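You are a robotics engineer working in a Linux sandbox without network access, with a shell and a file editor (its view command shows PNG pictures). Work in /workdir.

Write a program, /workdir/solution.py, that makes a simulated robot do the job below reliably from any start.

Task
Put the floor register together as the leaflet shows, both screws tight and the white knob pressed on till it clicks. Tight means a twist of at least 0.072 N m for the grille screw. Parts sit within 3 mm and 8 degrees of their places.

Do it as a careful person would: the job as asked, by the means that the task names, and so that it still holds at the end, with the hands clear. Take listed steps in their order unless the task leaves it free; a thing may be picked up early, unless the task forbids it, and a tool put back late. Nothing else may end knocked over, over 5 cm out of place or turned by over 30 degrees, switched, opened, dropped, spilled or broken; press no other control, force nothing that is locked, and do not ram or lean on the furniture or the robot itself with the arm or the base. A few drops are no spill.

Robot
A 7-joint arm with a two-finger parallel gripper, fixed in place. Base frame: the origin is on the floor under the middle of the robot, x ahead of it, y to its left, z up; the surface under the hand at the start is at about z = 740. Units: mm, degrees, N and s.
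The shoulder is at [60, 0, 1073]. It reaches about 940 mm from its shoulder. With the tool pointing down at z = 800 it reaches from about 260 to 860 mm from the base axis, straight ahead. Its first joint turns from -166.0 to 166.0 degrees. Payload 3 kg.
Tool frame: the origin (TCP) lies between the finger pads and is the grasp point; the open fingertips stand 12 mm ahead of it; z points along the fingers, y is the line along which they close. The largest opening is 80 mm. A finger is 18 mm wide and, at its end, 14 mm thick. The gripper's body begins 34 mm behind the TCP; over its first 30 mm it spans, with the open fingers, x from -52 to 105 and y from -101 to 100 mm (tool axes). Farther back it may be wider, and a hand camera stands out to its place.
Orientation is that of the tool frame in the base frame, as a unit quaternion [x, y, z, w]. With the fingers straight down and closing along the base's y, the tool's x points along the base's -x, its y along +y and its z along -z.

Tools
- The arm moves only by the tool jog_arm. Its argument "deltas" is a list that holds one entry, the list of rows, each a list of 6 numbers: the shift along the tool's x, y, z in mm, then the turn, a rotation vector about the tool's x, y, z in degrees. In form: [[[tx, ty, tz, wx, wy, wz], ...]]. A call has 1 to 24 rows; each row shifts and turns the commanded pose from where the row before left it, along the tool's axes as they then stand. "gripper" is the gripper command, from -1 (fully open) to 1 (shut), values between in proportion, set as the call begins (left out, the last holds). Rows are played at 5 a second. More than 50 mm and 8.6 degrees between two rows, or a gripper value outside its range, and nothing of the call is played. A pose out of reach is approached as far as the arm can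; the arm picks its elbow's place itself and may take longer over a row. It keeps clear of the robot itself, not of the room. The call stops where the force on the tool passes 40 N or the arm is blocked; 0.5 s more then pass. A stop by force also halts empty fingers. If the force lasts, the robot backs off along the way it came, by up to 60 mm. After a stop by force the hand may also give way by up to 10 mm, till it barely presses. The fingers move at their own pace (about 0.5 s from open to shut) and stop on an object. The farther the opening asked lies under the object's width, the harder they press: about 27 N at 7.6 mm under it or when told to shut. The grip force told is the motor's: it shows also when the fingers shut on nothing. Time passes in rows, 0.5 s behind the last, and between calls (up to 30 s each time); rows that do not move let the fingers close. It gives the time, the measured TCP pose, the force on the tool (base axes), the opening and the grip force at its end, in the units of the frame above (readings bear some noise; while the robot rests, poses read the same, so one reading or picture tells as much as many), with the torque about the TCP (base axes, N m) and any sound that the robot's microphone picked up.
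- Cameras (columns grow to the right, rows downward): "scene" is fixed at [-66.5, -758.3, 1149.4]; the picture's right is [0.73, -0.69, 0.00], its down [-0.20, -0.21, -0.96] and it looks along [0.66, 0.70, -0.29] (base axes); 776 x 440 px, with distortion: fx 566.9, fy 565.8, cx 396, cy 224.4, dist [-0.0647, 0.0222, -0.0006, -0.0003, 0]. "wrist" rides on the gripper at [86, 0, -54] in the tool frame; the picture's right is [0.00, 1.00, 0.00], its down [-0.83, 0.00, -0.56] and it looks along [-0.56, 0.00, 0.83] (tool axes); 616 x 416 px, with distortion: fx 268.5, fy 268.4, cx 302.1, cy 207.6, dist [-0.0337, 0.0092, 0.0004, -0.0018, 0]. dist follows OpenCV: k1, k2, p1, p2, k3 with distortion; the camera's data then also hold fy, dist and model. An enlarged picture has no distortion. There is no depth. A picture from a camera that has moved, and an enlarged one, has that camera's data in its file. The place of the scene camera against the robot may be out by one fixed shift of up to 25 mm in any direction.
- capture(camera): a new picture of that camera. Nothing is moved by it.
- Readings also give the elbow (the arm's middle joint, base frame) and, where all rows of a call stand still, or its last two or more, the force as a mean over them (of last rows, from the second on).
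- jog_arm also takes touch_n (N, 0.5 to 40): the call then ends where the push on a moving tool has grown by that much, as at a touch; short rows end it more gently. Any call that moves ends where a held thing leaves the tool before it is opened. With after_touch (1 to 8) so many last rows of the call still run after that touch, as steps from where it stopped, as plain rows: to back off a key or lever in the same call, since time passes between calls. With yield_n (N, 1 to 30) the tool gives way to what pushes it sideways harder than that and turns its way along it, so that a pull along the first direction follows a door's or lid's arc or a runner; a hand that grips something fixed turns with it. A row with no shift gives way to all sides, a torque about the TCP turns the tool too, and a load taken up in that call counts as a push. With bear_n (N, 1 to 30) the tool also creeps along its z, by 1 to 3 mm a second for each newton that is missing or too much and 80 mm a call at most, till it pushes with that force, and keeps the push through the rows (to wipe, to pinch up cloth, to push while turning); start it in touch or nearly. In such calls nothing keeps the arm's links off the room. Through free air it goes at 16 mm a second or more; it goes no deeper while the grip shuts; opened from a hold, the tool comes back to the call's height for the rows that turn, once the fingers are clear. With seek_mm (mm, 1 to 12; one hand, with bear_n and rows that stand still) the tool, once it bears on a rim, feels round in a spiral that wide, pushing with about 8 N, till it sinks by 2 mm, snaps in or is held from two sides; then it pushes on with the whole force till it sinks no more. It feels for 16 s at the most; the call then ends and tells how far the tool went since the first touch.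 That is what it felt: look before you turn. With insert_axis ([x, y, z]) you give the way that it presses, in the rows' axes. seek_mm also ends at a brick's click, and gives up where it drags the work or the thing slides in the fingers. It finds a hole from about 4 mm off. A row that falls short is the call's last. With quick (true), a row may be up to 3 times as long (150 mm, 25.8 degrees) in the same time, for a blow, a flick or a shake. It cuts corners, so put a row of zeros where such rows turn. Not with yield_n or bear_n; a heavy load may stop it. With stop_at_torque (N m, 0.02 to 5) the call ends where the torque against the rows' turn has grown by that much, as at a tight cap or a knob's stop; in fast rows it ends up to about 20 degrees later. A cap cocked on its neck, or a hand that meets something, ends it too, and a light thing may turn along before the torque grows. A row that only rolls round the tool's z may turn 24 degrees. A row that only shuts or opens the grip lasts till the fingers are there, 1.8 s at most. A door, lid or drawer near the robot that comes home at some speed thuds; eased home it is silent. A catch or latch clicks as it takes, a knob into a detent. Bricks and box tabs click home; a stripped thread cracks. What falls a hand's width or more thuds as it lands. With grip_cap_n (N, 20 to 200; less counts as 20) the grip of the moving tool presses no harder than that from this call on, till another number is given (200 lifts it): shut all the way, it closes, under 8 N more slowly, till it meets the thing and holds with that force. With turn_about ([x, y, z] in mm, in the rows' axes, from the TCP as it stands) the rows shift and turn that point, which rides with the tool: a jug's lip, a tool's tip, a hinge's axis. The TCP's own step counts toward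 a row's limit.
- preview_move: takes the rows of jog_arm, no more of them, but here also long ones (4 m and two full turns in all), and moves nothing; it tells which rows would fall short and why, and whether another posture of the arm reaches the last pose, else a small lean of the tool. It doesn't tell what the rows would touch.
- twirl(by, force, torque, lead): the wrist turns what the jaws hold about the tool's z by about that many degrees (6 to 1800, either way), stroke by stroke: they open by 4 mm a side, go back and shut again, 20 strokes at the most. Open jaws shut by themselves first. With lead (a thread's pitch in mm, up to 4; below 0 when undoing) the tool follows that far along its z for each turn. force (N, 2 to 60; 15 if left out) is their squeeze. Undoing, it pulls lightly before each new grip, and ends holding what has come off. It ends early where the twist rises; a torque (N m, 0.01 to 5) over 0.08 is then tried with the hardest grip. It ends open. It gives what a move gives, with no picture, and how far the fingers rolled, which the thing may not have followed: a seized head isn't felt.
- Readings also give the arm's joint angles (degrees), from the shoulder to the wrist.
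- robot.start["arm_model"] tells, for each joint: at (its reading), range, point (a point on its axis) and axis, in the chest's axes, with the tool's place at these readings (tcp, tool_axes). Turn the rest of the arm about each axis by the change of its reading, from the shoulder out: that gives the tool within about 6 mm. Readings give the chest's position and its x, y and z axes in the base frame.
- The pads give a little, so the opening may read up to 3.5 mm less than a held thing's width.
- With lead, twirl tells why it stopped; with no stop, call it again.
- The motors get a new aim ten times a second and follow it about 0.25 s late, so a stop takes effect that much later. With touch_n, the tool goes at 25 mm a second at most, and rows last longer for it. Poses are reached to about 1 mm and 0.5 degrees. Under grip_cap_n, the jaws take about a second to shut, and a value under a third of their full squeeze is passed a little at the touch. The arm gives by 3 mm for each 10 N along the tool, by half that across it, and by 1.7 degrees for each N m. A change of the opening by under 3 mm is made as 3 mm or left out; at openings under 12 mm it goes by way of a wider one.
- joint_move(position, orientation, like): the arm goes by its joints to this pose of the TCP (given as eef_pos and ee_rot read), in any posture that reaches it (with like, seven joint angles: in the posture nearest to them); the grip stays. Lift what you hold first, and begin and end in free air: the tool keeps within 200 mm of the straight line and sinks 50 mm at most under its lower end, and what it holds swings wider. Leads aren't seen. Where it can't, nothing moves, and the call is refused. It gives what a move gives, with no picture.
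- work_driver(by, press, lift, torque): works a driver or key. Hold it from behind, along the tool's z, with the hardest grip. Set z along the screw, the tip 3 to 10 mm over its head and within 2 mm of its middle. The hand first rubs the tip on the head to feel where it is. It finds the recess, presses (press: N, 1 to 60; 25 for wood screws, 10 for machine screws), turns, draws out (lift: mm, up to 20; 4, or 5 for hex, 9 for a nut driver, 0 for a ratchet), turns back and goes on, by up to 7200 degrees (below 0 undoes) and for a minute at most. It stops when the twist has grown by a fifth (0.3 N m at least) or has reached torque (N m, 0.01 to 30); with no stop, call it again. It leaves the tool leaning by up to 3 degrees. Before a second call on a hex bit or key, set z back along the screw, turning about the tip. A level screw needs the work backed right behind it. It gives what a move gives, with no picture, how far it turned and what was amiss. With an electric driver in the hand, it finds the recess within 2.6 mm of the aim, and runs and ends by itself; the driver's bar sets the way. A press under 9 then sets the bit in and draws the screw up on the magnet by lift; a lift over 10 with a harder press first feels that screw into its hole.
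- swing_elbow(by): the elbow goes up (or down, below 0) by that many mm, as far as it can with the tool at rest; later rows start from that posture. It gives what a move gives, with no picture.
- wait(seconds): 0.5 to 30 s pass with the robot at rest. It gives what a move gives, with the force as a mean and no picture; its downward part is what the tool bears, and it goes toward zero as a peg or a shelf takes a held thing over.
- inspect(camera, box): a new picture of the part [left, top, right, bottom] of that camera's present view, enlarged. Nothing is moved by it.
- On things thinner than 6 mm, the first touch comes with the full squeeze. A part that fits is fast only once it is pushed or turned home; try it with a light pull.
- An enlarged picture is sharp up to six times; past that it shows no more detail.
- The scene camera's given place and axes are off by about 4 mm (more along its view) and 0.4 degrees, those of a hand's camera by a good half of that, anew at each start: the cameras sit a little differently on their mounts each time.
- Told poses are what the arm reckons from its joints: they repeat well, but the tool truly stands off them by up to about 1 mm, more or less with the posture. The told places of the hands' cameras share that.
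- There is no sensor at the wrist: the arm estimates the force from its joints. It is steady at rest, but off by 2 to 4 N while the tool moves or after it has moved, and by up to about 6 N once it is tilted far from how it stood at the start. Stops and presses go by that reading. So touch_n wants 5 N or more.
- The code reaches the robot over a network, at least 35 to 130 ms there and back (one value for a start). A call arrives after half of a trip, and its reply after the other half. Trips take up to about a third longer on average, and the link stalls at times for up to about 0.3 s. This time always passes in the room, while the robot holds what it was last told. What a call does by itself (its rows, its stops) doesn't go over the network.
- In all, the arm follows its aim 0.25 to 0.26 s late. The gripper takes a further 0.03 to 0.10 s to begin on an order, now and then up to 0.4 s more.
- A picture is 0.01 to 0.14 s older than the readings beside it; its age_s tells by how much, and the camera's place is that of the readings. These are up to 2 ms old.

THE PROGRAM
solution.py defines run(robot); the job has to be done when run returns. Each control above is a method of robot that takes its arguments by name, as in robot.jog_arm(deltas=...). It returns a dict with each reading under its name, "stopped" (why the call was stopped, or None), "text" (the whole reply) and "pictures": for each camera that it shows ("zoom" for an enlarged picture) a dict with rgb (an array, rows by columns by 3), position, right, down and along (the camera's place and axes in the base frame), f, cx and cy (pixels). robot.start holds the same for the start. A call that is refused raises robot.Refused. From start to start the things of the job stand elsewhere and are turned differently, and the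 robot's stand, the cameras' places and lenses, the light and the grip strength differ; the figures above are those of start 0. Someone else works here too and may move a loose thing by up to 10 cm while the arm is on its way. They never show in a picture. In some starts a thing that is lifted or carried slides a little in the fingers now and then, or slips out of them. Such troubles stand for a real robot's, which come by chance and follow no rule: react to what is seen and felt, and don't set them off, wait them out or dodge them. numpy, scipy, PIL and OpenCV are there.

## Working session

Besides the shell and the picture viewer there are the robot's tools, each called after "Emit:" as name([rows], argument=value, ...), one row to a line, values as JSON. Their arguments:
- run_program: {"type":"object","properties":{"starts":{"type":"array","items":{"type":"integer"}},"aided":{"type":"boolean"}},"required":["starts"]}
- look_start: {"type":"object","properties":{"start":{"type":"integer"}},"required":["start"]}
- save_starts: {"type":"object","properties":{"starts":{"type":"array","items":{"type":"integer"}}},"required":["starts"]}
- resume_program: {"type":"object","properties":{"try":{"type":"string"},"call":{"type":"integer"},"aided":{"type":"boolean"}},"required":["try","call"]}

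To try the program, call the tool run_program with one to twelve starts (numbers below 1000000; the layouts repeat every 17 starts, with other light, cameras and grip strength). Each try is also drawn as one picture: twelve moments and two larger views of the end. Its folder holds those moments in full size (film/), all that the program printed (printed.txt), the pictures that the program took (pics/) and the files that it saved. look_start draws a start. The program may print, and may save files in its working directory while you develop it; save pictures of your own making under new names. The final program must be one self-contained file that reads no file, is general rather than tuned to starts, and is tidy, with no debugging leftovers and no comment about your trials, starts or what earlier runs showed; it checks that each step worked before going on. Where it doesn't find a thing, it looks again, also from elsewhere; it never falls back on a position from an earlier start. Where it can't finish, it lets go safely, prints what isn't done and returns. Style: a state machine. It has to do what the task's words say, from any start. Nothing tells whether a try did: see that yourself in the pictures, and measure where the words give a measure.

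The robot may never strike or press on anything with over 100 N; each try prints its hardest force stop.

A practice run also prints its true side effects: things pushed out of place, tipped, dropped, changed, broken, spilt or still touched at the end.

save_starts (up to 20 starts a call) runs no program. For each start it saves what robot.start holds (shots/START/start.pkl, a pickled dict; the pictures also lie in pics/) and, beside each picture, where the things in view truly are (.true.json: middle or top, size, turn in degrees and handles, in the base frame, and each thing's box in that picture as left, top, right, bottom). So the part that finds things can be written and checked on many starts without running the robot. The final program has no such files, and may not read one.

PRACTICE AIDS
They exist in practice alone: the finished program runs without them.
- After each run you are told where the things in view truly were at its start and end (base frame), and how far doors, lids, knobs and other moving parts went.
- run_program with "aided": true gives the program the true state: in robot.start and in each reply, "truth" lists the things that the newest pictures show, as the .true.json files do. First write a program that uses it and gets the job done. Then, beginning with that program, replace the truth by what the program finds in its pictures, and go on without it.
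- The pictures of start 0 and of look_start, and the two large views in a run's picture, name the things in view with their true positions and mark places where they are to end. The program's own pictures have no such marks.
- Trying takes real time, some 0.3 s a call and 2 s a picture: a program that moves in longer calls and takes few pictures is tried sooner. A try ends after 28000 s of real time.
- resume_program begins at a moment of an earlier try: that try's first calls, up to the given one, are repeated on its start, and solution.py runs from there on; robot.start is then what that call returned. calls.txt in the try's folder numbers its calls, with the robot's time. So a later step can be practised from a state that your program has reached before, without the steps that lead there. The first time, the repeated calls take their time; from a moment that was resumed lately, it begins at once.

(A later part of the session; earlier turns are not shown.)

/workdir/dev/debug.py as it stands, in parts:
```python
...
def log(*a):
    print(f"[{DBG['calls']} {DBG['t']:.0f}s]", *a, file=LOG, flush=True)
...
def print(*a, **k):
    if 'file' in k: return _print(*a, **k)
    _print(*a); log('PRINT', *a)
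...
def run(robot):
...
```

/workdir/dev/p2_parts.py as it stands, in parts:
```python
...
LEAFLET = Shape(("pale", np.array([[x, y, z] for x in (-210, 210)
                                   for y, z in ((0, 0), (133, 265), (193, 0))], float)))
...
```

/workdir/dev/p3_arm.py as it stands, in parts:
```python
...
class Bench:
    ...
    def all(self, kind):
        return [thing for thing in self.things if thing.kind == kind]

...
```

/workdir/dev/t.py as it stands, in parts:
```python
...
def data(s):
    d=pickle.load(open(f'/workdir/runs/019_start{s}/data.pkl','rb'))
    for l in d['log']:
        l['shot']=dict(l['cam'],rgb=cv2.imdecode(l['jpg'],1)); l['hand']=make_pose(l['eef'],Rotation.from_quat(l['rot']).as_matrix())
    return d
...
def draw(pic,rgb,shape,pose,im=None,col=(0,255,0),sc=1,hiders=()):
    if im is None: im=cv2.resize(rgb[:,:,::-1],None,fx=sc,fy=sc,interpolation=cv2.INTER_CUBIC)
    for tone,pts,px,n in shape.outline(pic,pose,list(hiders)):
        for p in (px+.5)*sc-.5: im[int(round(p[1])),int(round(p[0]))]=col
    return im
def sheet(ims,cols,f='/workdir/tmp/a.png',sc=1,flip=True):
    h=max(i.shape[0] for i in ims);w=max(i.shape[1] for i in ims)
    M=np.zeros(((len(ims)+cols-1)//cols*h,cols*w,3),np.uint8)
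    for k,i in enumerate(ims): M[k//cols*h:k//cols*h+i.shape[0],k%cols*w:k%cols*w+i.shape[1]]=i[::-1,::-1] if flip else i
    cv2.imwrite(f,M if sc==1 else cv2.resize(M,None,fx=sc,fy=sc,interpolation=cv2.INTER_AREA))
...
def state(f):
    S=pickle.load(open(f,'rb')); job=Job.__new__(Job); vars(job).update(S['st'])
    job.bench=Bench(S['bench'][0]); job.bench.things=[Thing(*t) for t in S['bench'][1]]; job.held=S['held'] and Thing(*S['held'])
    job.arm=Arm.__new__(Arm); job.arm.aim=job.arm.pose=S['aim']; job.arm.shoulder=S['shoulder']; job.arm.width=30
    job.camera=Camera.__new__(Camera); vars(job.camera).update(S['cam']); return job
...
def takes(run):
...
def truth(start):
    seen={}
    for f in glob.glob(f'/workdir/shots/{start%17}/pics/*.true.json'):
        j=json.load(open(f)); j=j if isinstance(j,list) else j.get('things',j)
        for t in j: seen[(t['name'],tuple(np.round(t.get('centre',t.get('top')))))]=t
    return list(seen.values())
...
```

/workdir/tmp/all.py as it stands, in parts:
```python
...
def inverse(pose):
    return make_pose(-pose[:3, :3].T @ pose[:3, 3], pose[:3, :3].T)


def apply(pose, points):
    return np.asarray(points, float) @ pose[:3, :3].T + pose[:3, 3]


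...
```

```bash
cd /workdir; cat > dev/lg.sh <<'E'
#!/bin/bash
# lg.sh run[:start] [pattern]
r=${1%%:*}; s=''; [[ $1 == *:* ]] && s=start${1##*:}
d=$(ls -d /workdir/runs/$(printf %03d $r)_${s:-*} | head -1)
grep -v "find d\|find_leaflet d" $d/log.txt | cut -c1-${W:-200} | sed 's/  */ /g; s/\[ /[/g; s/the force on the tool changed by as much as was asked; the commanded pose now lies on the row.s line, as far along as the tool got/touch/' | grep "${2:-.}"
E
cat > dev/fits.py <<'E'
import cv2,numpy as np,glob,sys
ims=[]
r,_,s=sys.argv[1].partition(':'); d=f'/workdir/runs/{int(r):03d}_'+(f'start{s}' if s else '*')
for n in sys.argv[2:]:
    im=cv2.imread(glob.glob(f'{d}/fit{int(n):03d}*')[0]); ims.append(im.copy()); cv2.putText(ims[-1],n,(5,20),0,.7,(255,0,255),2)
h=max(i.shape[0] for i in ims);w=max(i.shape[1] for i in ims); cols=min(len(ims),2 if w<1000 else 1)
M=np.zeros(((len(ims)+cols-1)//cols*h,cols*w,3),np.uint8)
for k,i in enumerate(ims): M[k//cols*h:k//cols*h+i.shape[0],k%cols*w:k%cols*w+i.shape[1]]=i
cv2.imwrite('/workdir/tmp/a.png',M)
E
ls -l --time-style=full-iso runs/041_*/log.txt runs/041_*/state0.pkl; W=260 dev/lg.sh 41:102 | grep -v "settle\|feel\|grip\|touch_n" | cut -c1-190
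```

```text
-rw-r--r-- 1 agent agent 41107 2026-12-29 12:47:51.736630679 +0000 runs/041_start102/log.txt
-rw-r--r-- 1 agent agent  1800 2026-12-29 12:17:01.610780490 +0000 runs/041_start102/state0.pkl
-rw-r--r-- 1 agent agent 18403 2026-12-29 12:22:44.289739340 +0000 runs/041_start104/log.txt
-rw-r--r-- 1 agent agent  1800 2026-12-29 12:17:01.862050124 +0000 runs/041_start104/state0.pkl
-rw-r--r-- 1 agent agent 21529 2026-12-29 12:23:36.464561108 +0000 runs/041_start105/log.txt
-rw-r--r-- 1 agent agent  1800 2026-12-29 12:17:01.623403758 +0000 runs/041_start105/state0.pkl
[0 0s] STEP find_frame
[4 4s] fit#1 FRAME find_frame d [3.39 -2.54 0. 0. 0. -0.03] score 0.84 n 99 at [590.54 51.39 740. ] 90.0
[7 8s] fit#2 ? calibrate d [-0.48 -0.28 3.3 0. 0. -0.03] score 0.79 n 107 at [-0.48 -0.28 3.3 ] -0.0
[10 11s] fit#3 FRAME measure_frame d [0.92 2.71 0. 0. 0. 0.01] score 0.71 n 444 at [593.24 50.47 740. ] -90.0
[10 11s] STEP look_round
[19 26s] SURVEY False [('leaflet', 19, 179, 1), ('grille', 37, -164, 8), ('tie bar', 382, 130, 12), ('driver', 266, -201, 6), ('louver', -444, -99, -7), ('louver', -464, 57, 86), ('louver', 
[19 26s] STEP take_louver
[22 38s] fit#31 LOUVER refit d [0.48 -0.25 0. 0. 0. -0.74] score 0.72 n 310 at [380.25 430.78 740. ] 4.9
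[28 48s] STEP seat_louver
[33 56s] fit#32 ? check_hold[0.77, 0.67, 0.24, 0.64] d [0.43 0.37 -0.52 0.07 1.08 0.02] score 0.77 n 242 at [593.47 -77.26 802.58] -90.1
[33 56s] held louver [0.25 0.37 18.72] x [-57.28 0.02 1.54] y [0.02 57.3 -0.07]
[33 56s] fit#33 FRAME refit_frame d [0. 1.41 -0.35 -0. 0.09 -0.01] score 0.80 n 66 at [594.65 50.47 739.65] -90.0
[39 67s] STEP check_louver
[41 68s] fit#34 LOUVER louver_seated d [-0.21 0.64 0. 0. 0. -0.1 ] score 0.63 n 322 at [593.82 -75.31 752. ] -90.1
[41 68s] STEP take_louver
[44 75s] fit#35 LOUVER refit d [0.43 0.28 0. 0. 0. 0.05] score 0.67 n 310 at [590.81 370.65 740. ] 55.4
[49 84s] STEP seat_louver
[54 92s] fit#36 ? check_hold[0.83, 0.5, 0.52, 0.82] d [0.43 0.4 -0.4 0.07 0.25 0.08] score 0.83 n 244 at [593.27 -35.07 802.4 ] -90.1
[54 92s] held louver [-1.25 0.4 17.8 ] x [-57.3 0.08 0.14] y [0.08 57.3 -0.07]
[54 92s] fit#37 FRAME refit_frame d [0. 1.26 -0.53 -0. 0.07 -0.08] score 0.71 n 80 at [594.51 50.47 739.47] -90.1
[60 104s] STEP check_louver
[62 105s] fit#38 LOUVER louver_seated d [-0.38 0.23 0. 0. 0. -0.18] score 0.77 n 324 at [593.44 -33.15 752. ] -90.2
[62 105s] STEP take_louver
[66 113s] fit#39 LOUVER refit d [-0.65 -0.3 0. 0. 0. -0.02] score 0.89 n 310 at [494.36 495.43 740. ] -97.3
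[72 123s] STEP seat_louver
[76 129s] fit#40 ? check_hold[0.9, 0.91, 0.38, 0.9] d [-0.05 -0.39 1.79 -0.31 0.15 -0.06] score 0.91 n 243 at [593.13 175.59 801.39] -90.2
[76 129s] held louver [-0.12 0.39 18.61] x [57.3 0.06 0.22] y [0.06 -57.3 0.31]
[76 129s] fit#41 FRAME refit_frame d [-0. 0.13 -0.55 0. -0.13 -0.05] score 1.00 n 70 at [593.37 50.47 739.45] -90.1
[82 141s] STEP check_louver
[84 142s] fit#42 LOUVER louver_seated d [0.96 1.5 0. 0. 0. -0.29] score 0.67 n 327 at [594.79 175.51 752. ] -90.3
[84 142s] STEP take_louver
[87 147s] fit#43 LOUVER refit d [0.42 0.72 0. 0. 0. -0.14] score 0.86 n 311 at [468.69 351.81 740. ] -12.4
[92 156s] STEP seat_louver
[96 162s] fit#44 ? check_hold[0.77, 0.63, 0.17, 0.78] d [-0.54 -0.14 -0.39 -0.17 -0.03 -0.11] score 0.78 n 241 at [592.06 134.75 801.71] -89.9
[96 162s] held louver [0.1 0.14 18.49] x [57.3 0.11 0.18] y [0.11 -57.3 0.17]
[96 162s] fit#45 FRAME refit_frame d [0. 0.53 -0.44 -0. -0.12 -0.07] score 1.00 n 76 at [593.77 50.47 739.56] -90.1
[106 178s] STEP check_louver
[108 179s] fit#46 LOUVER louver_seated d [0.18 0.87 0. 0. 0. -0.31] score 0.88 n 322 at [594.15 134.3 752. ] -90.3
[108 179s] STEP take_louver
[111 184s] fit#47 LOUVER refit d [-0.62 -1.45 0. 0. 0. -0.71] score 0.94 n 311 at [685.56 314.51 740. ] 177.5
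[116 193s] STEP seat_louver
[120 200s] fit#48 ? check_hold[0.8, 0.59, 0.5, 0.78] d [-0.68 -0.14 -0.89 0.01 -0.32 -0.03] score 0.80 n 238 at [592.17 92.56 800.71] -90.4
[120 200s] held louver [-1.46 0.14 18.19] x [57.3 0.03 -0.2 ] y [0.03 -57.3 -0.01]
[120 200s] fit#49 FRAME refit_frame d [-0. 0.41 -0.59 0. -0.09 -0.07] score 1.00 n 77 at [593.65 50.47 739.41] -90.1
[128 214s] STEP check_louver
[130 215s] fit#50 LOUVER louver_seated d [0.79 0.94 0. 0. 0. -0.09] score 0.84 n 324 at [594.2 91.68 752. ] -90.1
[130 215s] STEP take_louver
[133 221s] fit#51 LOUVER refit d [1.57 1.54 0. 0. 0. -0.05] score 0.89 n 343 at [651.63 516.03 740. ] -3.6
[139 230s] STEP seat_louver
[143 238s] fit#52 ? check_hold[0.92, 0.92, 0.7, 0.92] d [0.09 -0.23 1.53 -0.22 -0.17 -0.5 ] score 0.92 n 220 at [592.45 49.37 800.73] -90.4
[143 238s] held louver [-3.15 0.22 18.4 ] x [56.46 0.5 9.76] y [0.45 -57.3 0.3 ]
[143 238s] fit#53 FRAME refit_frame d [0. 0.65 -0.84 0. -0.15 -0.09] score 1.00 n 73 at [593.89 50.47 739.16] -90.1
[149 249s] STEP check_louver
[151 250s] fit#54 LOUVER louver_seated d [0.53 0.61 0. 0. 0. 0.04] score 0.91 n 337 at [593.85 49.95 752. ] -90.0
[151 250s] STEP take_louver
[154 255s] fit#55 LOUVER refit d [-0.11 0.05 0. 0. 0. -0.27] score 0.97 n 324 at [439.51 243.15 740. ] -100.1
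[160 264s] STEP seat_louver
[164 271s] fit#56 ? check_hold[0.96, 0.96, 0.34, 0.96] d [-0.46 -0.27 -0.68 -0.16 -0.34 -0.21] score 0.96 n 223 at [591.82 7.87 802.22] -90.6
[164 271s] held louver [-4.02 0.27 17.85] x [56.47 0.21 9.71] y [0.18 -57.3 0.2 ]
[164 271s] fit#57 FRAME refit_frame d [0. 0.74 -0.97 0. -0.13 -0.09] score 1.00 n 72 at [593.98 50.47 739.03] -90.1
[171 283s] STEP check_louver
[173 284s] fit#58 LOUVER louver_seated d [0.89 1.71 0. 0. 0. -0.25] score 0.91 n 337 at [594.93 7.58 752. ] -90.3
[173 284s] STEP take_bar
[176 290s] fit#59 BAR refit d [-2.26 0.07 0. 0. 0. -0.18] score 0.71 n 258 at [722.32 -329.51 745. ] -78.3
[179 295s] fit#60 BAR refit d [-0.07 1.5 -1.7 1.08 0.08 0.06] score 0.83 n 416 at [723.78 -329.14 743.3 ] -78.3
[185 305s] STEP seat_bar
[190 316s] fit#61 ? check_hold[0.81, 0.68, 0.59, 0.81] d [0. -0.06 0. 0.01 -0. -0.5 ] score 0.81 n 156 at [593.22 51.12 781.69] 89.2
[190 316s] held tie bar [-0.38 -0.06 36.91] x [-57.3 -0.5 -0.29] y [-0.5 57.3 -0.01]
[190 316s] fit#62 FRAME refit_frame d [0. 0.63 -0.81 0. -0.13 -0.1 ] score 0.95 n 128 at [593.87 50.47 739.19] -90.1
[196 326s] STEP check_bar
[199 332s] fit#63 BAR_BACK check_bar d [0.87 0.13 1.08 -0. -0.19 -0.01] score 0.78 n 206 at [593.37 49.6 760.08] -90.0
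[199 332s] STEP clear_screws
[210 347s] fit#64 SCREW locate_screw[0.98, 0.98, 0.98, 0.99] d [0.52 1.55 2.02 -0. 20.8 -14.77] score 0.99 n 340 at [488.04 -126.62 754.31] 120.2
[210 347s] locate [176.37 -111.25 6. ] -> (array([177.14, -105.13, 14.31]), array([-0.49, 0.85, -0.21]))
[216 358s] fit#65 SCREW locate_screw[0.97, 0.98, 0.98, 0.97] d [0.18 0.74 -1.77 0. -16.88 -6.87] score 0.98 n 316 at [704.17 -72.26 743.37] -171.9
[216 358s] locate [124. 102.5 6. ] -> (array([122.69, 110.98, 3.37]), array([-0.98, -0.14, -0.17]))
[230 385s] STEP clear_screws
[244 415s] STEP clear_screws
[244 415s] STEP take_grille
[247 421s] fit#66 GRILLE_RIM refit d [0.02 -0.47 -0.64 0. 0. -0.38] score 0.96 n 363 at [428.83 13.53 739.36] -82.3
[250 427s] fit#67 GRILLE refit d [-0.34 0.92 -0.71 0. 0. 0.06] score 0.85 n 878 at [429.69 13.99 738.66] -82.2
[256 438s] STEP seat_grille
[261 448s] fit#68 ? check_hold[0.48, 0.41, 0.35, 0.48] d [-0.63 -0.14 0.02 0.13 0.25 -0.24] score 0.48 n 622 at [593.7 50.16 818.87] 89.9
[261 448s] held grille [0.08 -0.14 16.43] x [-57.3 -0.24 0.66] y [-0.24 57.3 -0.13]
[266 458s] STEP check_grille
[269 464s] fit#69 GRILLE_RIM check_grille d [0.31 -0.32 -0.78 0. 0. -0.07] score 1.00 n 400 at [592.93 50.16 789.22] -90.1
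[269 464s] STEP take_screw
[275 475s] fit#70 SCREW locate_screw[0.95, 0.96, 0.96, 0.96] d [-0.2 -0.4 -1.01 0. -17.36 3.65] score 0.96 n 325 at [491.69 -225.67 743.56] 153.6
[275 475s] locate [272.13 -106.08 2.85] -> (array([276.18, -101.43, 3.56]), array([-0.88, 0.44, -0.17]))
[278 480s] fit#71 SCREW refit d [0.03 -0.06 0. -0. -0. -0.29] score 0.98 n 205 at [491.7 -225.6 744.4] 153.3
[287 494s] STEP insert_screw
[293 506s] fit#72 HOLE find_hole[0.99, 0.42, 0.99] d [1.17 2.5 0. 0. 0. 0. ] score 0.99 n 81 at [593.84 -110.34 801. ] 0.0
[297 510s] fit#73 ? check_hold[0.92, 0.85, 0.51, 0.92] d [-0.53 -0.5 0.1 0. 1.37 -0.25] score 0.92 n 119 at [592.53 -112.49 810.7 ] -86.6
[297 510s] held screw [-2. 0.42 9.92] x [-1.37 0.25 57.28] y [-0. -57.3 0.25]
[297 510s] fit#74 HOLE find_hole[0.97, 0.97, 0.97] d [1.16 2.35 0. 0. 0. 0. ] score 0.97 n 62 at [593.82 -110.48 801. ] 0.0
[301 518s] depth 11.560127696090149 [0.35 -0.45 -11.56]
[304 522s] STEP run_in_screw
[311 594s] twirl {'by': 1800, 'force': 15} -> None [594.4 -111.9 813.7] F [0.6 0. -0.5] w 16.0 ... mean force: [0.17, 0.05, -0.91] | torque: [-0.08, 0.1, 0.0] | finger_force: 0.0 | joint ang
[312 661s] twirl {'by': 1170.0, 'force': 15} -> None [594.5 -111.6 812.8] F [-1.8 1.2 -0.3] w 14.6 ... mean force: [-1.56, 1.04, -0.27] | torque: [-0.18, -0.32, 0.03] | finger_force: 0.1 | j
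[317 670s] fit#75 HEAD measure_head[0.91, 0.91, 0.19] d [0.39 -1.18 -0.67 0. 0. 0. ] score 0.91 n 108 at [593.15 -111.67 802.61] 0.0
[317 670s] STEP take_screw
[323 680s] fit#76 SCREW locate_screw[1.0, 1.0, 1.0, 1.0] d [-0.1 0.44 0.04 -0. 0.54 -4.62] score 1.00 n 329 at [594.52 -224.84 742.91] 115.3
[323 680s] locate [270.51 -2.03 1.77] -> (array([275.32, 1.39, 2.91]), array([-0.42, 0.89, -0.17]))
[326 687s] fit#77 SCREW refit d [0.06 0.03 0. 0. -0. -0.68] score 0.90 n 207 at [594.46 -224.8 744.39] 114.6
[335 701s] STEP insert_screw
[342 717s] fit#78 HOLE find_hole[0.94, 0.94, 0.94] d [-0.1 -0.38 0. 0. 0. 0. ] score 0.94 n 79 at [593.09 212.78 801. ] 0.0
[346 722s] fit#79 ? check_hold[0.99, 0.96, 0.64, 0.99] d [0.3 0.05 0.12 -0. 3.66 0.72] score 0.99 n 115 at [591.1 212.82 811.41] 74.2
[346 722s] held screw [-2.57 0.18 10.12] x [-3.66 -0.72 57.18] y [0.02 -57.3 -0.72]
[346 722s] fit#80 HOLE find_hole[0.9, 0.9, 0.9] d [-0.2 -0.46 0. 0. 0. 0. ] score 0.90 n 62 at [592.99 212.7 801. ] 0.0
[352 732s] depth 11.865482128943881 [0.25 0.63 -11.87]
[355 736s] STEP run_in_screw
[360 761s] twirl {'by': 1800, 'force': 15} -> the force on the tool passed its limit at 40 N (the readings are from after the stop); the commanded pose is now the measured one [593.5 213.5 8
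[365 770s] fit#81 HEAD measure_head[0.91, 0.93, 0.93] d [-1.45 0.15 -0.24 0. 0. 0. ] score 0.93 n 110 at [592.75 212.85 806.95] 0.0
[365 770s] STEP take_driver
[368 776s] fit#82 DRIVER_CAPS refit d [-0.94 0.27 0. -0. -0. 0.6 ] score 0.85 n 100 at [392.66 -214.96 756.3 ] -83.5
[377 794s] STEP align_driver
[387 822s] fit#83 BIT measure_bit[0.3, 0.33, 0.3, 0.33, 0.33, 0.41] d [0. 0.37 -5.53 0. 0. 0. ] score 0.97 n 31 at [434.83 -228.67 784.78] 61.4
[387 822s] bit [7.03 0.37 174.71] [7.03 0.37 174.71] 2.3052929640957833
[387 822s] STEP tighten_screw
[390 826s] fit#84 HEAD tighten_screw d [0. -1.43 0.38 0. 0. 0. ] score 1.00 n 60 at [593.53 -113.1 802.61] 0.0
[393 832s] touch over top [0.08 -0.03 -2.31]
[397 854s] work_driver {'by': 1440, 'press': 10, 'lift': 4, 'torque': 0.15} -> the twist has grown [594.5 -113.8 976.6] F [-0.4 0.5 0.1] w 31.5 ... torque: [-0.11, 0.04, 0.11] | finger_force
[397 854s] tip height [1.03 -0.14 0.75]
[399 858s] STEP align_driver
[404 868s] fit#85 BIT measure_bit[0.27, 0.3, 0.33, 0.33, 0.31, 0.28] d [0. 0.3 -4.37 0. 0. 0. ] score 0.97 n 31 at [492.44 -225.08 784.79] 62.7
[404 868s] bit [7.37 0.3 174.6 ] [7.37 0.3 174.6 ] 2.417032976480693
[404 868s] STEP tighten_screw
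[407 875s] fit#86 HEAD tighten_screw d [0. -0.88 0.44 0. 0. 0. ] score 0.93 n 60 at [593.19 211.97 806.95] 0.0
[410 881s] touch over top [0.23 0.26 -2.24]
[414 917s] work_driver {'by': 1440, 'press': 10, 'lift': 4, 'torque': 0.15} -> the bit has found no recess [597.1 224.5 979.5] F [0.2 1.2 -3.4] w 31.5 ... torque: [-0.17, -0.15, 0.15] | fing
[414 917s] tip height [0.41 8.03 3.81]
[416 921s] STEP align_driver
[422 935s] fit#87 BIT measure_bit[0.29, 0.29, 0.29, 0.27, 0.27, 0.27] d [-0. 0.94 -2.07 0. 0. 0. ] score 0.97 n 31 at [592.23 325.86 784.8 ] 149.3
[422 935s] bit [6.57 0.94 174.09] [6.57 0.94 174.09] 2.162821201616704
[422 935s] STEP tighten_screw
[425 939s] fit#88 HEAD tighten_screw d [0. -1.08 0.66 0. 0. 0. ] score 0.98 n 60 at [593.41 211.77 806.63] 0.0
[431 948s] touch over top [0.11 0.11 -1.53]
[437 1002s] work_driver {'by': 1440, 'press': 10, 'lift': 4, 'torque': 0.15} -> None [591. 212. 983.8] F [-1.3 1.2 -2.9] w 31.5 ... torque: [-0.2, -0.3, 0.06] | finger_force: 36.2 | joint an
[437 1002s] tip height [-2.36 -0.05 8.59]
[439 1006s] STEP align_driver
[444 1019s] fit#89 BIT measure_bit[0.29, 0.29, 0.29, 0.27, 0.27, 0.27] d [0. 1.4 -2.01 0. 0. 0. ] score 0.97 n 31 at [643.04 324.39 784.5 ] -91.5
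[444 1019s] bit [6.51 1.4 174.04] [6.51 1.4 174.04] 2.1406169541570783
[444 1019s] STEP tighten_screw
[447 1023s] fit#90 HEAD tighten_screw d [0. -0.87 0.58 0. 0. 0. ] score 0.98 n 60 at [593.33 211.98 805.21] 0.0
[453 1032s] touch over top [-0.22 0.18 -1.45]
[457 1086s] work_driver {'by': 1440, 'press': 10, 'lift': 4, 'torque': 0.15} -> None [590.9 213.1 982.1] F [-0.2 0.7 -2.5] w 31.5 ... torque: [-0.11, -0.08, 0.24] | finger_force: 35.8 | join
[457 1086s] tip height [-1.7 0.1 6.93]
[459 1090s] STEP align_driver
[464 1102s] fit#91 BIT measure_bit[0.29, 0.29, 0.29, 0.27, 0.27, 0.27] d [0. 1.5 3.64 0. 0. 0. ] score 1.00 n 31 at [542.32 325.5 784.99] 153.9
[464 1102s] bit [6.86 1.5 174.2 ] [6.86 1.5 174.2 ] 2.2552616823395866
[464 1102s] STEP tighten_screw
[467 1106s] fit#92 HEAD tighten_screw d [0. -0.83 0.6 0. 0. 0. ] score 1.00 n 60 at [593.35 212.02 803.57] 0.0
[469 1111s] touch over top [0.26 -0.07 -2.06]
[475 1152s] work_driver {'by': 1440, 'press': 10, 'lift': 4, 'torque': 0.15} -> the twist has grown [592.4 214.6 975.9] F [-1.4 -1. 0. ] w 31.5 ... torque: [0.02, -0.23, 0.16] | finger_force
[475 1152s] tip height [-1.03 -0.55 0.57]
[477 1156s] STEP return_driver
[485 1180s] STEP take_knob
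[489 1188s] fit#93 KNOB refit d [-1.48 0.52 0. 0. 0. 0. ] score 0.95 n 106 at [586.12 -337.14 740. ] -90.1
[495 1198s] STEP set_knob_on
[499 1205s] fit#94 ? check_hold[0.41, 0.42, 0.27, 0.41] d [0.63 0.22 0.55 -0. 0.17 -0. ] score 0.42 n 99 at [595.34 49.47 831.37] 89.7
[499 1205s] TROUBLE set_knob_on the knob does not sit in the fingers as it should
[499 1205s] PRINT set_knob_on: the knob does not sit in the fingers as it should
[501 1208s] STEP set_knob_on
[505 1212s] fit#95 ? check_hold[0.43, 0.42, 0.43, 0.43] d [0.48 0.22 -1.75 0. 0.23 0. ] score 0.43 n 99 at [592.66 51.58 830.24] 90.2
[505 1212s] TROUBLE set_knob_on the knob does not sit in the fingers as it should
[505 1212s] PRINT set_knob_on: the knob does not sit in the fingers as it should
[514 1231s] STEP take_knob
[517 1236s] fit#96 KNOB refit d [0.67 -1.21 0. 0. 0. 0. ] score 0.94 n 106 at [584.6 -337.82 739.89] -90.3
[522 1244s] STEP set_knob_on
[526 1251s] fit#97 ? check_hold[0.14, 0.35, 0.34, 0.16] d [0.55 0.27 0.94 -0. 0.2 -0. ] score 0.35 n 124 at [592.01 51.78 828.54] 90.1
[526 1251s] TROUBLE set_knob_on the knob does not sit in the fingers as it should
[526 1251s] PRINT set_knob_on: the knob does not sit in the fingers as it should
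[528 1254s] STEP set_knob_on
[532 1258s] fit#98 ? check_hold[0.38, 0.4, 0.05, 0.38] d [0.63 0.18 0.97 -0. 0.21 -0. ] score 0.40 n 98 at [593.28 50.86 830.76] 90.2
[532 1258s] TROUBLE set_knob_on the knob does not sit in the fingers as it should
[532 1258s] PRINT set_knob_on: the knob does not sit in the fingers as it should
[541 1277s] STEP take_knob
[544 1282s] fit#99 KNOB refit d [0.83 -1.23 0. 0. 0. 0. ] score 0.92 n 106 at [583.33 -338.38 739.38] -90.2
[550 1292s] STEP set_knob_on
[554 1299s] fit#100 ? check_hold[0.38, 0.38, 0.35, 0.38] d [-0.4 0.14 -1.17 0. -0.02 -0. ] score 0.38 n 111 at [594.86 50.36 829.61] 89.8
[554 1299s] TROUBLE set_knob_on the knob does not sit in the fingers as it should
[554 1299s] PRINT set_knob_on: the knob does not sit in the fingers as it should
[556 1302s] STEP set_knob_on
[560 1307s] fit#101 ? check_hold[0.36, 0.37, 0.25, 0.36] d [0.49 0.1 0.86 -0. 0.2 -0. ] score 0.37 n 99 at [592.9 50.93 830.24] 89.8
[560 1307s] TROUBLE set_knob_on the knob does not sit in the fingers as it should
[560 1307s] PRINT set_knob_on: the knob does not sit in the fingers as it should
[569 1326s] STEP take_knob
[572 1331s] fit#102 KNOB refit d [0.69 -1.07 0. 0. 0. 0. ] score 0.94 n 105 at [582.17 -339.84 739.48] -90.2
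[578 1341s] STEP set_knob_on
[582 1348s] fit#103 ? check_hold[0.3, 0.32, 0.07, 0.32] d [0.85 0.26 1.07 0. 0.35 0. ] score 0.32 n 87 at [592.84 51.38 831.65] 90.0
[582 1348s] TROUBLE set_knob_on the knob does not sit in the fingers as it should
[582 1348s] PRINT set_knob_on: the knob does not sit in the fingers as it should
[593 1370s] PRINT Not done: the knob
```

```bash
cd /workdir && python3 dev/fits.py 41:102 94 97 103 81; W=420 dev/lg.sh 41:102 | grep -A8 "355 736"; for s in 104 105; do echo == $s; W=330 dev/lg.sh 41:$s | grep -v "settle\|feel\|grip\|touch_n\|LOUVER\|louver\b.*x \[\|refit_frame\|check_hold\|STEP.*louver"; done
```

```text
[355 736s] STEP run_in_screw
[357 740s] settle 1 miss [0.37 -0.16 0.2 0.19 0.12 -0.05] aim [0.37 -0.16 0.2 ] j [12. 27. 10. 122. -8. 32. -38.]
[358 743s] feel [-0. -0. -16.] False h 72.7 aim [0.22 0.46 1.2 ] F [-2.4, -0.1, 3.9]
[360 761s] twirl {'by': 1800, 'force': 15} -> the force on the tool passed its limit at 40 N (the readings are from after the stop); the commanded pose is now the measured one [593.5 213.5 812.6] F [-0.2 -0.1 -1.3] w 8.0 ... torque: [-0.12, -0.06, 0.18] | finger_force: 26.7 | joint angles: [40.5, 30.1, -18.0, 120.9, 17.6, 31.5, 87.8] | stops so far: 1, the hardest at 40 N | stopped: the force on the tool passed
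[365 770s] fit#81 HEAD measure_head[0.91, 0.93, 0.93] d [-1.45 0.15 -0.24 0. 0. 0. ] score 0.93 n 110 at [592.75 212.85 806.95] 0.0
[365 770s] STEP take_driver
[368 776s] fit#82 DRIVER_CAPS refit d [-0.94 0.27 0. -0. -0. 0.6 ] score 0.85 n 100 at [392.66 -214.96 756.3 ] -83.5
[372 787s] feel [-0. -0. -57.] False h 18.8 aim [0.45 1.33 -0.11] F [0.1, -1.3, 0.1]
[375 791s] settle 3 miss [0.25 -0.13 -0.54 -0.24 -0.2 -0.18] aim [-0.12 1.79 0.27] j [1. 25. -26. 147. -112. 26. -7.]
== 104
[0 0s] STEP find_frame
[4 5s] fit#1 FRAME find_frame d [-0.53 -3.52 0. 0. 0. -0.01] score 0.79 n 104 at [543.52 149.47 740. ] 90.0
[7 9s] fit#2 ? calibrate d [1.85 0.06 1.98 0. 0. -0.14] score 0.80 n 110 at [1.85 0.06 1.98] -0.1
[10 11s] fit#3 FRAME measure_frame d [-0.37 1.16 0. 0. 0. -0.05] score 0.74 n 443 at [544.68 149.83 740. ] -90.1
[10 11s] STEP look_round
[19 26s] TROUBLE look_round the leaflet is not in sight
[19 26s] PRINT look_round: the leaflet is not in sight
[20 27s] STEP look_round
[29 39s] SURVEY False [('leaflet', 312, 136, 3), ('grille', 16, -172, 5), ('tie bar', 362, 27, 176), ('driver', 295, -197, 7), ('louver', -497, -213, 130), ('louver', -222, -144, 4), ('louver', -296, 15, 80), ('louver', -302, -158, -156), ('louver', -402, -85, -24), ('louver', -263, 111, 90), ('louver', -383, 138, -173), ('knob'
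[196 327s] STEP take_bar
[199 332s] fit#69 BAR refit d [1.08 0.54 0. 0. 0. -0.08] score 0.73 n 379 at [571.18 -211.57 745. ] 85.5
[202 337s] fit#70 BAR refit d [-0.02 0.21 0.53 -0.55 0. -0. ] score 0.76 n 667 at [570.97 -211.57 745.53] 85.5
[208 347s] STEP seat_bar
[212 355s] held tie bar [0.35 0.41 37.47] x [-57.3 0.35 0.03] y [0.35 57.3 0.05]
[217 365s] STEP check_bar
[220 370s] fit#73 BAR_BACK check_bar d [-0.57 0.12 0.78 0. 0.13 -0.19] score 0.81 n 206 at [544.8 150.4 759.78] -90.3
[220 370s] STEP clear_screws
[230 381s] TROUBLE clear_screws no place to look from
[230 381s] PRINT clear_screws: no place to look from
[231 383s] STEP clear_screws
[236 387s] TROUBLE clear_screws no place to look from
[236 387s] PRINT clear_screws: no place to look from
[237 388s] STEP clear_screws
[242 392s] TROUBLE clear_screws no place to look from
[242 392s] PRINT clear_screws: no place to look from
[243 393s] STEP clear_screws
[248 397s] TROUBLE clear_screws no place to look from
[248 397s] PRINT clear_screws: no place to look from
[249 398s] STEP clear_screws
[258 413s] TROUBLE clear_screws no free way for the hand
[258 413s] PRINT clear_screws: no free way for the hand
[260 417s] STEP clear_screws
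[266 428s] TROUBLE clear_screws no place to look from
[266 428s] PRINT clear_screws: no place to look from
[267 430s] STEP clear_screws
[276 444s] locate [-581. -76.5 6. ] -> None
[276 444s] TROUBLE clear_screws no place to look from
[276 444s] PRINT clear_screws: no place to look from
[280 451s] PRINT Not done: the grille, the knob, 2 screws to put in
== 105
[0 0s] STEP find_frame
[4 4s] fit#1 FRAME find_frame d [-3.13 -6.16 0. 0. 0. 0.01] score 1.00 n 90 at [416.14 -348.57 740. ] 45.0
[7 9s] fit#2 ? calibrate d [1.34 -0.51 -1.29 0. 0. 0.02] score 0.77 n 113 at [1.34 -0.51 -1.29] 0.0
[10 11s] fit#3 FRAME measure_frame d [-2.26 2.44 0. 0. 0. -0.17] score 0.76 n 442 at [419.46 -348.7 740. ] -135.2
[10 11s] STEP look_round
[19 25s] SURVEY False [('leaflet', 37, 279, 0), ('grille', 39, -171, 8), ('tie bar', 356, 164, 9), ('driver', 316, -192, 20), ('louver', -372, -113, 112), ('louver', -364, 0, -159), ('louver', -262, -8, 156), ('louver', -291, 121, 92), ('louver', -264, -150, -16), ('louver', -454, -235, -78), ('knob', 207, -39, -1), ('block', 29
[34 53s] SURVEY True [('leaflet', 37, 279, 0), ('grille', 39, -171, 8), ('tie bar', 356, 164, 9), ('driver', 316, -192, 20), ('louver', -372, -113, 112), ('louver', -364, 0, -159), ('louver', -262, -8, 156), ('louver', -291, 121, 92), ('louver', -264, -150, -16), ('louver', -454, -235, -78), ('knob', 207, -39, -1), ('block', 291
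[143 241s] jog_arm {} -> stopped in row 5: the held thing left the tool; the commanded pose is now the measured one [711. -232.1 783.6] F [0.7 -0.6 -1.2] w 0.0 
[143 241s] TROUBLE take_louver the arm stopped: stopped in row 5: the held thing left the tool; the commanded pose is now the measured one
[143 241s] PRINT take_louver: the arm stopped: stopped in row 5: the held thing left the tool; the commanded pose is now the measured one
[196 328s] SURVEY False [('leaflet', 37, 279, 0), ('grille', 39, -171, 8), ('tie bar', 356, 164, 9), ('driver', 316, -192, 20), ('knob', 207, -39, -1), ('block', 291, -54, 0), ('stand', 356, 164, 9), ('louver', -290, 123, 93)]
[225 378s] STEP take_bar
[228 383s] fit#79 BAR refit d [-0.53 1.51 0. 0. 0. -0.06] score 0.78 n 376 at [284.69 -716.27 745. ] -126.1
[231 388s] fit#80 BAR refit d [-0.14 1.01 -1.34 0.32 0.28 0.21] score 0.84 n 652 at [285.59 -716.75 743.66] -125.9
[237 398s] STEP seat_bar
[242 408s] held tie bar [0.55 0.29 36.84] x [-57.3 0.35 0.03] y [0.35 57.3 0.03]
[247 417s] STEP check_bar
[250 422s] fit#83 BAR_BACK check_bar d [-0.45 0.15 1.2 0. 0.13 -0.12] score 0.79 n 206 at [419.88 -348.48 760.2 ] -135.3
[250 422s] STEP clear_screws
[258 432s] locate [148.37 115.75 6. ] -> None
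[265 446s] fit#84 SCREW locate_screw[0.85, 0.85, 0.85, 0.84] d [-1.35 -0.01 -0.35 -0. -9.9 -0.31] score 0.85 n 233 at [271.03 -187.51 741.39] -55.9
[265 446s] locate [-9. -223.5 6. ] -> (array([-8.39, -218.96, 1.39]), array([0.01, -0.01, 1. ]))
[274 461s] locate [581. 78.5 6. ] -> None
[274 461s] TROUBLE clear_screws no place to look from
[274 461s] PRINT clear_screws: no place to look from
[276 464s] STEP clear_screws
[281 471s] TROUBLE clear_screws no place to look from
[281 471s] PRINT clear_screws: no place to look from
[282 472s] STEP clear_screws
[287 476s] TROUBLE clear_screws no place to look from
[287 476s] PRINT clear_screws: no place to look from
[288 477s] STEP clear_screws
[296 486s] locate [581. 78.5 6. ] -> None
[296 486s] TROUBLE clear_screws no place to look from
[296 486s] PRINT clear_screws: no place to look from
[298 490s] STEP clear_screws
[306 502s] locate [581. 78.5 6. ] -> None
[306 502s] TROUBLE clear_screws no place to look from
[306 502s] PRINT clear_screws: no place to look from
[308 505s] STEP clear_screws
[313 511s] TROUBLE clear_screws no place to look from
[313 511s] PRINT clear_screws: no place to look from
[314 513s] STEP clear_screws
[319 516s] TROUBLE clear_screws no place to look from
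[319 516s] PRINT clear_screws: no place to look from
[321 519s] PRINT Not done: the grille, the knob, 2 screws to put in
```

View /workdir/tmp/a.png

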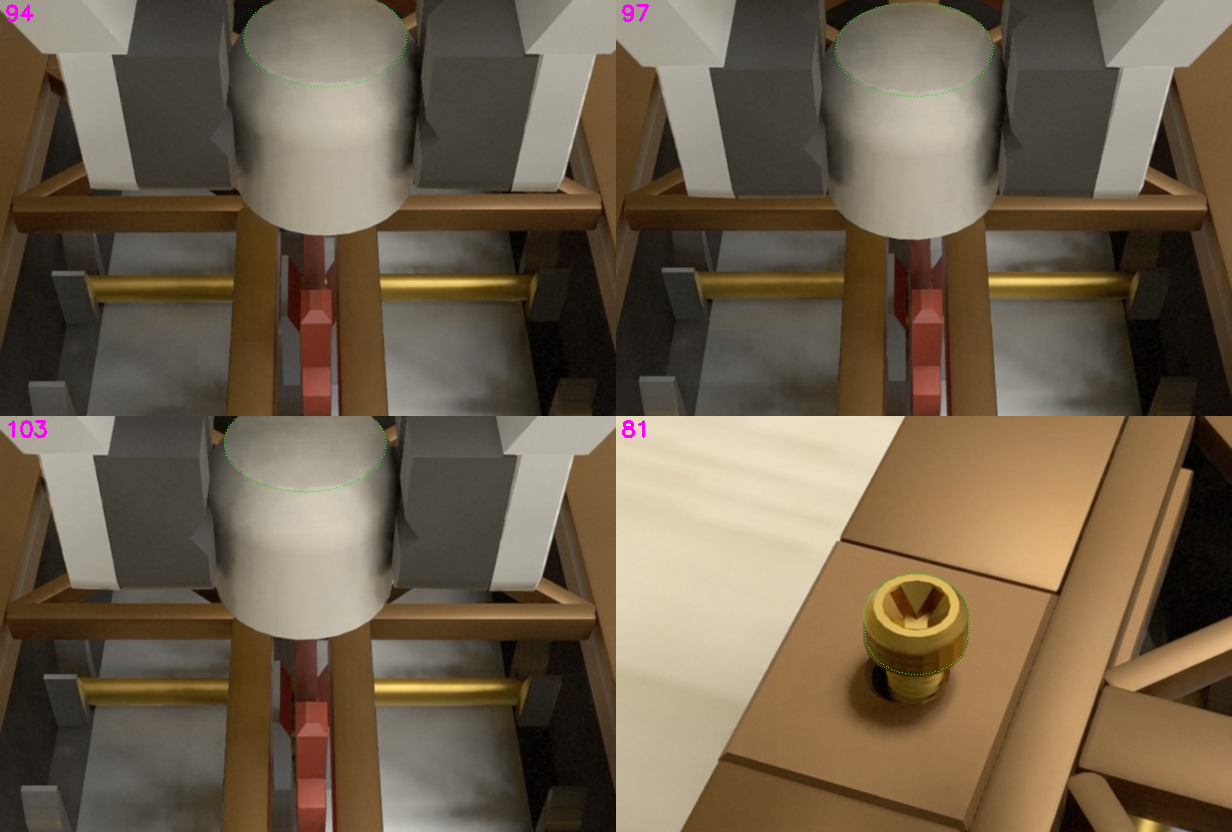

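```bash
cd /workdir && cat > tmp/k.py <<'E'
exec(open('/workdir/dev/t.py').read())
ims=[]
for s,calls in ((104,(13,29)),(105,(13,19))):
    T=takes(f'/workdir/runs/041_start{s}'); S=[p for p in T if p.who=='survey' and p.call<=29][-3 if s==104 else 0:][:3]
    f=sorted(glob.glob(f'/workdir/runs/041_start{s}/state*.pkl'),key=lambda f:int(f.split('state')[1][:-4]))
    job=state(f[3]); L=job.bench.all('leaflet')[0]
    print([ (t['name'],apply(inverse(job.bench.pose),t['centre']),t.get('yaw')) for t in truth(s) if 'leaf' in t['name']])
    for p in S: ims.append(draw(p,p.rgb,LEAFLET,L.pose))
sheet(ims,3)
E
python3 tmp/k.py; grep "leaflet" runs/041_start10[45]/log.txt | cut -c1-170
```

```text
[]
[]
runs/041_start104/log.txt:[19 26s]   fit#4 LEAFLET find_leaflet d [ 20.65 -14.83   0.     0.     0.     4.49] score 0.35 n 245 at [747.95 -14.51 740.  ] -87.6
runs/041_start104/log.txt:[19 26s]   fit#5 LEAFLET find_leaflet d [-47.53  -6.9    0.     0.     0.    -8.57] score 0.27 n 294 at [639.74 388.66 740.  ] -94.6
runs/041_start104/log.txt:[19 26s]   fit#6 LEAFLET find_leaflet d [-13.2    3.45   0.     0.     0.    -0.07] score 0.19 n 263 at [728.33  65.48 740.  ] -105.1
runs/041_start104/log.txt:[19 26s]   fit#7 LEAFLET find_leaflet d [-19.84   8.21   0.     0.     0.     0.71] score 0.19 n 256 at [ 783.03 -168.39  740.  ] -55.4
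runs/041_start104/log.txt:[19 26s]   fit#8 LEAFLET find_leaflet d [-25.7   -4.49   0.     0.     0.    -1.03] score 0.24 n 241 at [780.79 -94.59 740.  ] -72.1
runs/041_start104/log.txt:[19 26s] TROUBLE look_round the leaflet is not in sight
runs/041_start104/log.txt:[19 26s] PRINT look_round: the leaflet is not in sight
runs/041_start104/log.txt:[29 39s]   fit#9 LEAFLET find_leaflet d [15.6  -8.32  0.    0.    0.    1.02] score 0.27 n 273 at [749.45 -10.14 740.  ] -88.0
runs/041_start104/log.txt:[29 39s]   fit#10 LEAFLET find_leaflet d [-47.06  -6.57   0.     0.     0.    -8.52] score 0.25 n 295 at [640.1  388.21 740.  ] -94.6
runs/041_start104/log.txt:[29 39s]   fit#11 LEAFLET find_leaflet d [-12.65   4.99   0.     0.     0.    -0.18] score 0.20 n 259 at [729.67  67.55 740.  ] -105.2
runs/041_start104/log.txt:[29 39s]   fit#12 LEAFLET find_leaflet d [-16.83  -4.22   0.     0.     0.     0.65] score 0.24 n 245 at [ 783.93 -102.9   740.  ] -70.4
runs/041_start104/log.txt:[29 39s]   fit#13 LEAFLET find_leaflet d [-15.09  -6.89   0.     0.     0.    -0.8 ] score 0.46 n 238 at [ 680.4  -162.75  740.  ] -86.9
runs/041_start104/log.txt:[29 39s] SURVEY False [('leaflet', 312, 136, 3), ('grille', 16, -172, 5), ('tie bar', 362, 27, 176), ('driver', 295, -197, 7), ('louver', -497, 
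runs/041_start105/log.txt:[19 25s]   fit#4 LEAFLET find_leaflet d [ 11.85 -22.35   0.     0.     0.    -5.78] score 0.27 n 346 at [ 558.09 -308.17  740.  ] -134.9
runs/041_start105/log.txt:[19 25s]   fit#5 LEAFLET find_leaflet d [22.25 -2.64  0.    0.    0.    2.33] score 0.36 n 134 at [ 589.54 -572.44  740.  ] -134.8
runs/041_start105/log.txt:[19 25s]   fit#6 LEAFLET find_leaflet d [ 9.99 -7.97  0.    0.    0.   -3.29] score 0.19 n 284 at [ 682.81 -234.1   740.  ] -148.5
runs/041_start105/log.txt:[19 25s]   fit#7 LEAFLET find_leaflet d [  8.45 -23.6    0.     0.     0.     3.  ] score 0.18 n 360 at [ 358.53 -510.97  740.  ] -134.2
runs/041_start105/log.txt:[19 25s]   fit#8 LEAFLET find_leaflet d [  3.94  14.44   0.     0.     0.   -10.99] score 0.15 n 276 at [ 780.84 -131.99  740.  ] -150.2
runs/041_start105/log.txt:[19 25s] SURVEY False [('leaflet', 37, 279, 0), ('grille', 39, -171, 8), ('tie bar', 356, 164, 9), ('driver', 316, -192, 20), ('louver', -372, -
runs/041_start105/log.txt:[34 53s]   fit#34 LEAFLET find_leaflet d [ -8.78   1.81   0.     0.     0.   -11.2 ] score 0.19 n 318 at [ 583.58 -309.66  740.  ] -141.4
runs/041_start105/log.txt:[34 53s]   fit#35 LEAFLET find_leaflet d [-9.83 -6.79  0.    0.    0.    1.12] score 0.28 n 204 at [ 593.22 -568.75  740.  ] -136.0
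runs/041_start105/log.txt:[34 53s]   fit#36 LEAFLET find_leaflet d [-11.18 -38.17   0.     0.     0.     0.21] score 0.19 n 318 at [ 585.2  -310.09  740.  ] -142.0
runs/041_start105/log.txt:[34 53s]   fit#37 LEAFLET find_leaflet d [-20.88  22.67   0.     0.     0.   -11.45] score 0.11 n 296 at [ 809.2  -118.29  740.  ] -151.6
runs/041_start105/log.txt:[34 53s]   fit#38 LEAFLET find_leaflet d [-13.88  -4.12   0.     0.     0.    -3.92] score 0.21 n 314 at [ 483.65 -465.95  740.  ] -114.1
runs/041_start105/log.txt:[34 53s] SURVEY True [('leaflet', 37, 279, 0), ('grille', 39, -171, 8), ('tie bar', 356, 164, 9), ('driver', 316, -192, 20), ('louver', -372, -1
runs/041_start105/log.txt:[196 328s]   fit#66 LEAFLET find_leaflet d [ -2.88 -34.35   0.     0.     0.    -1.43] score 0.16 n 346 at [ 558.09 -289.17  740.  ] -130.6
runs/041_start105/log.txt:[196 328s]   fit#67 LEAFLET find_leaflet d [24.62 -3.88  0.    0.    0.    2.27] score 0.35 n 138 at [ 589.09 -571.03  740.  ] -134.9
runs/041_start105/log.txt:[196 328s]   fit#68 LEAFLET find_leaflet d [ 6.61 -9.27  0.    0.    0.   -4.32] score 0.16 n 307 at [ 674.2  -241.68  740.  ] -149.5
runs/041_start105/log.txt:[196 328s]   fit#69 LEAFLET find_leaflet d [42.66 39.94  0.    0.    0.   -2.61] score 0.23 n 256 at [ 768.23 -176.6   740.  ] -141.8
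runs/041_start105/log.txt:[196 328s]   fit#70 LEAFLET find_leaflet d [-30.36 -27.2    0.     0.     0.     2.04] score 0.23 n 344 at [ 384.55 -481.94  740.  ] -135.1
runs/041_start105/log.txt:[196 328s] SURVEY False [('leaflet', 37, 279, 0), ('grille', 39, -171, 8), ('tie bar', 356, 164, 9), ('driver', 316, -192, 20), ('knob', 207, -3
```

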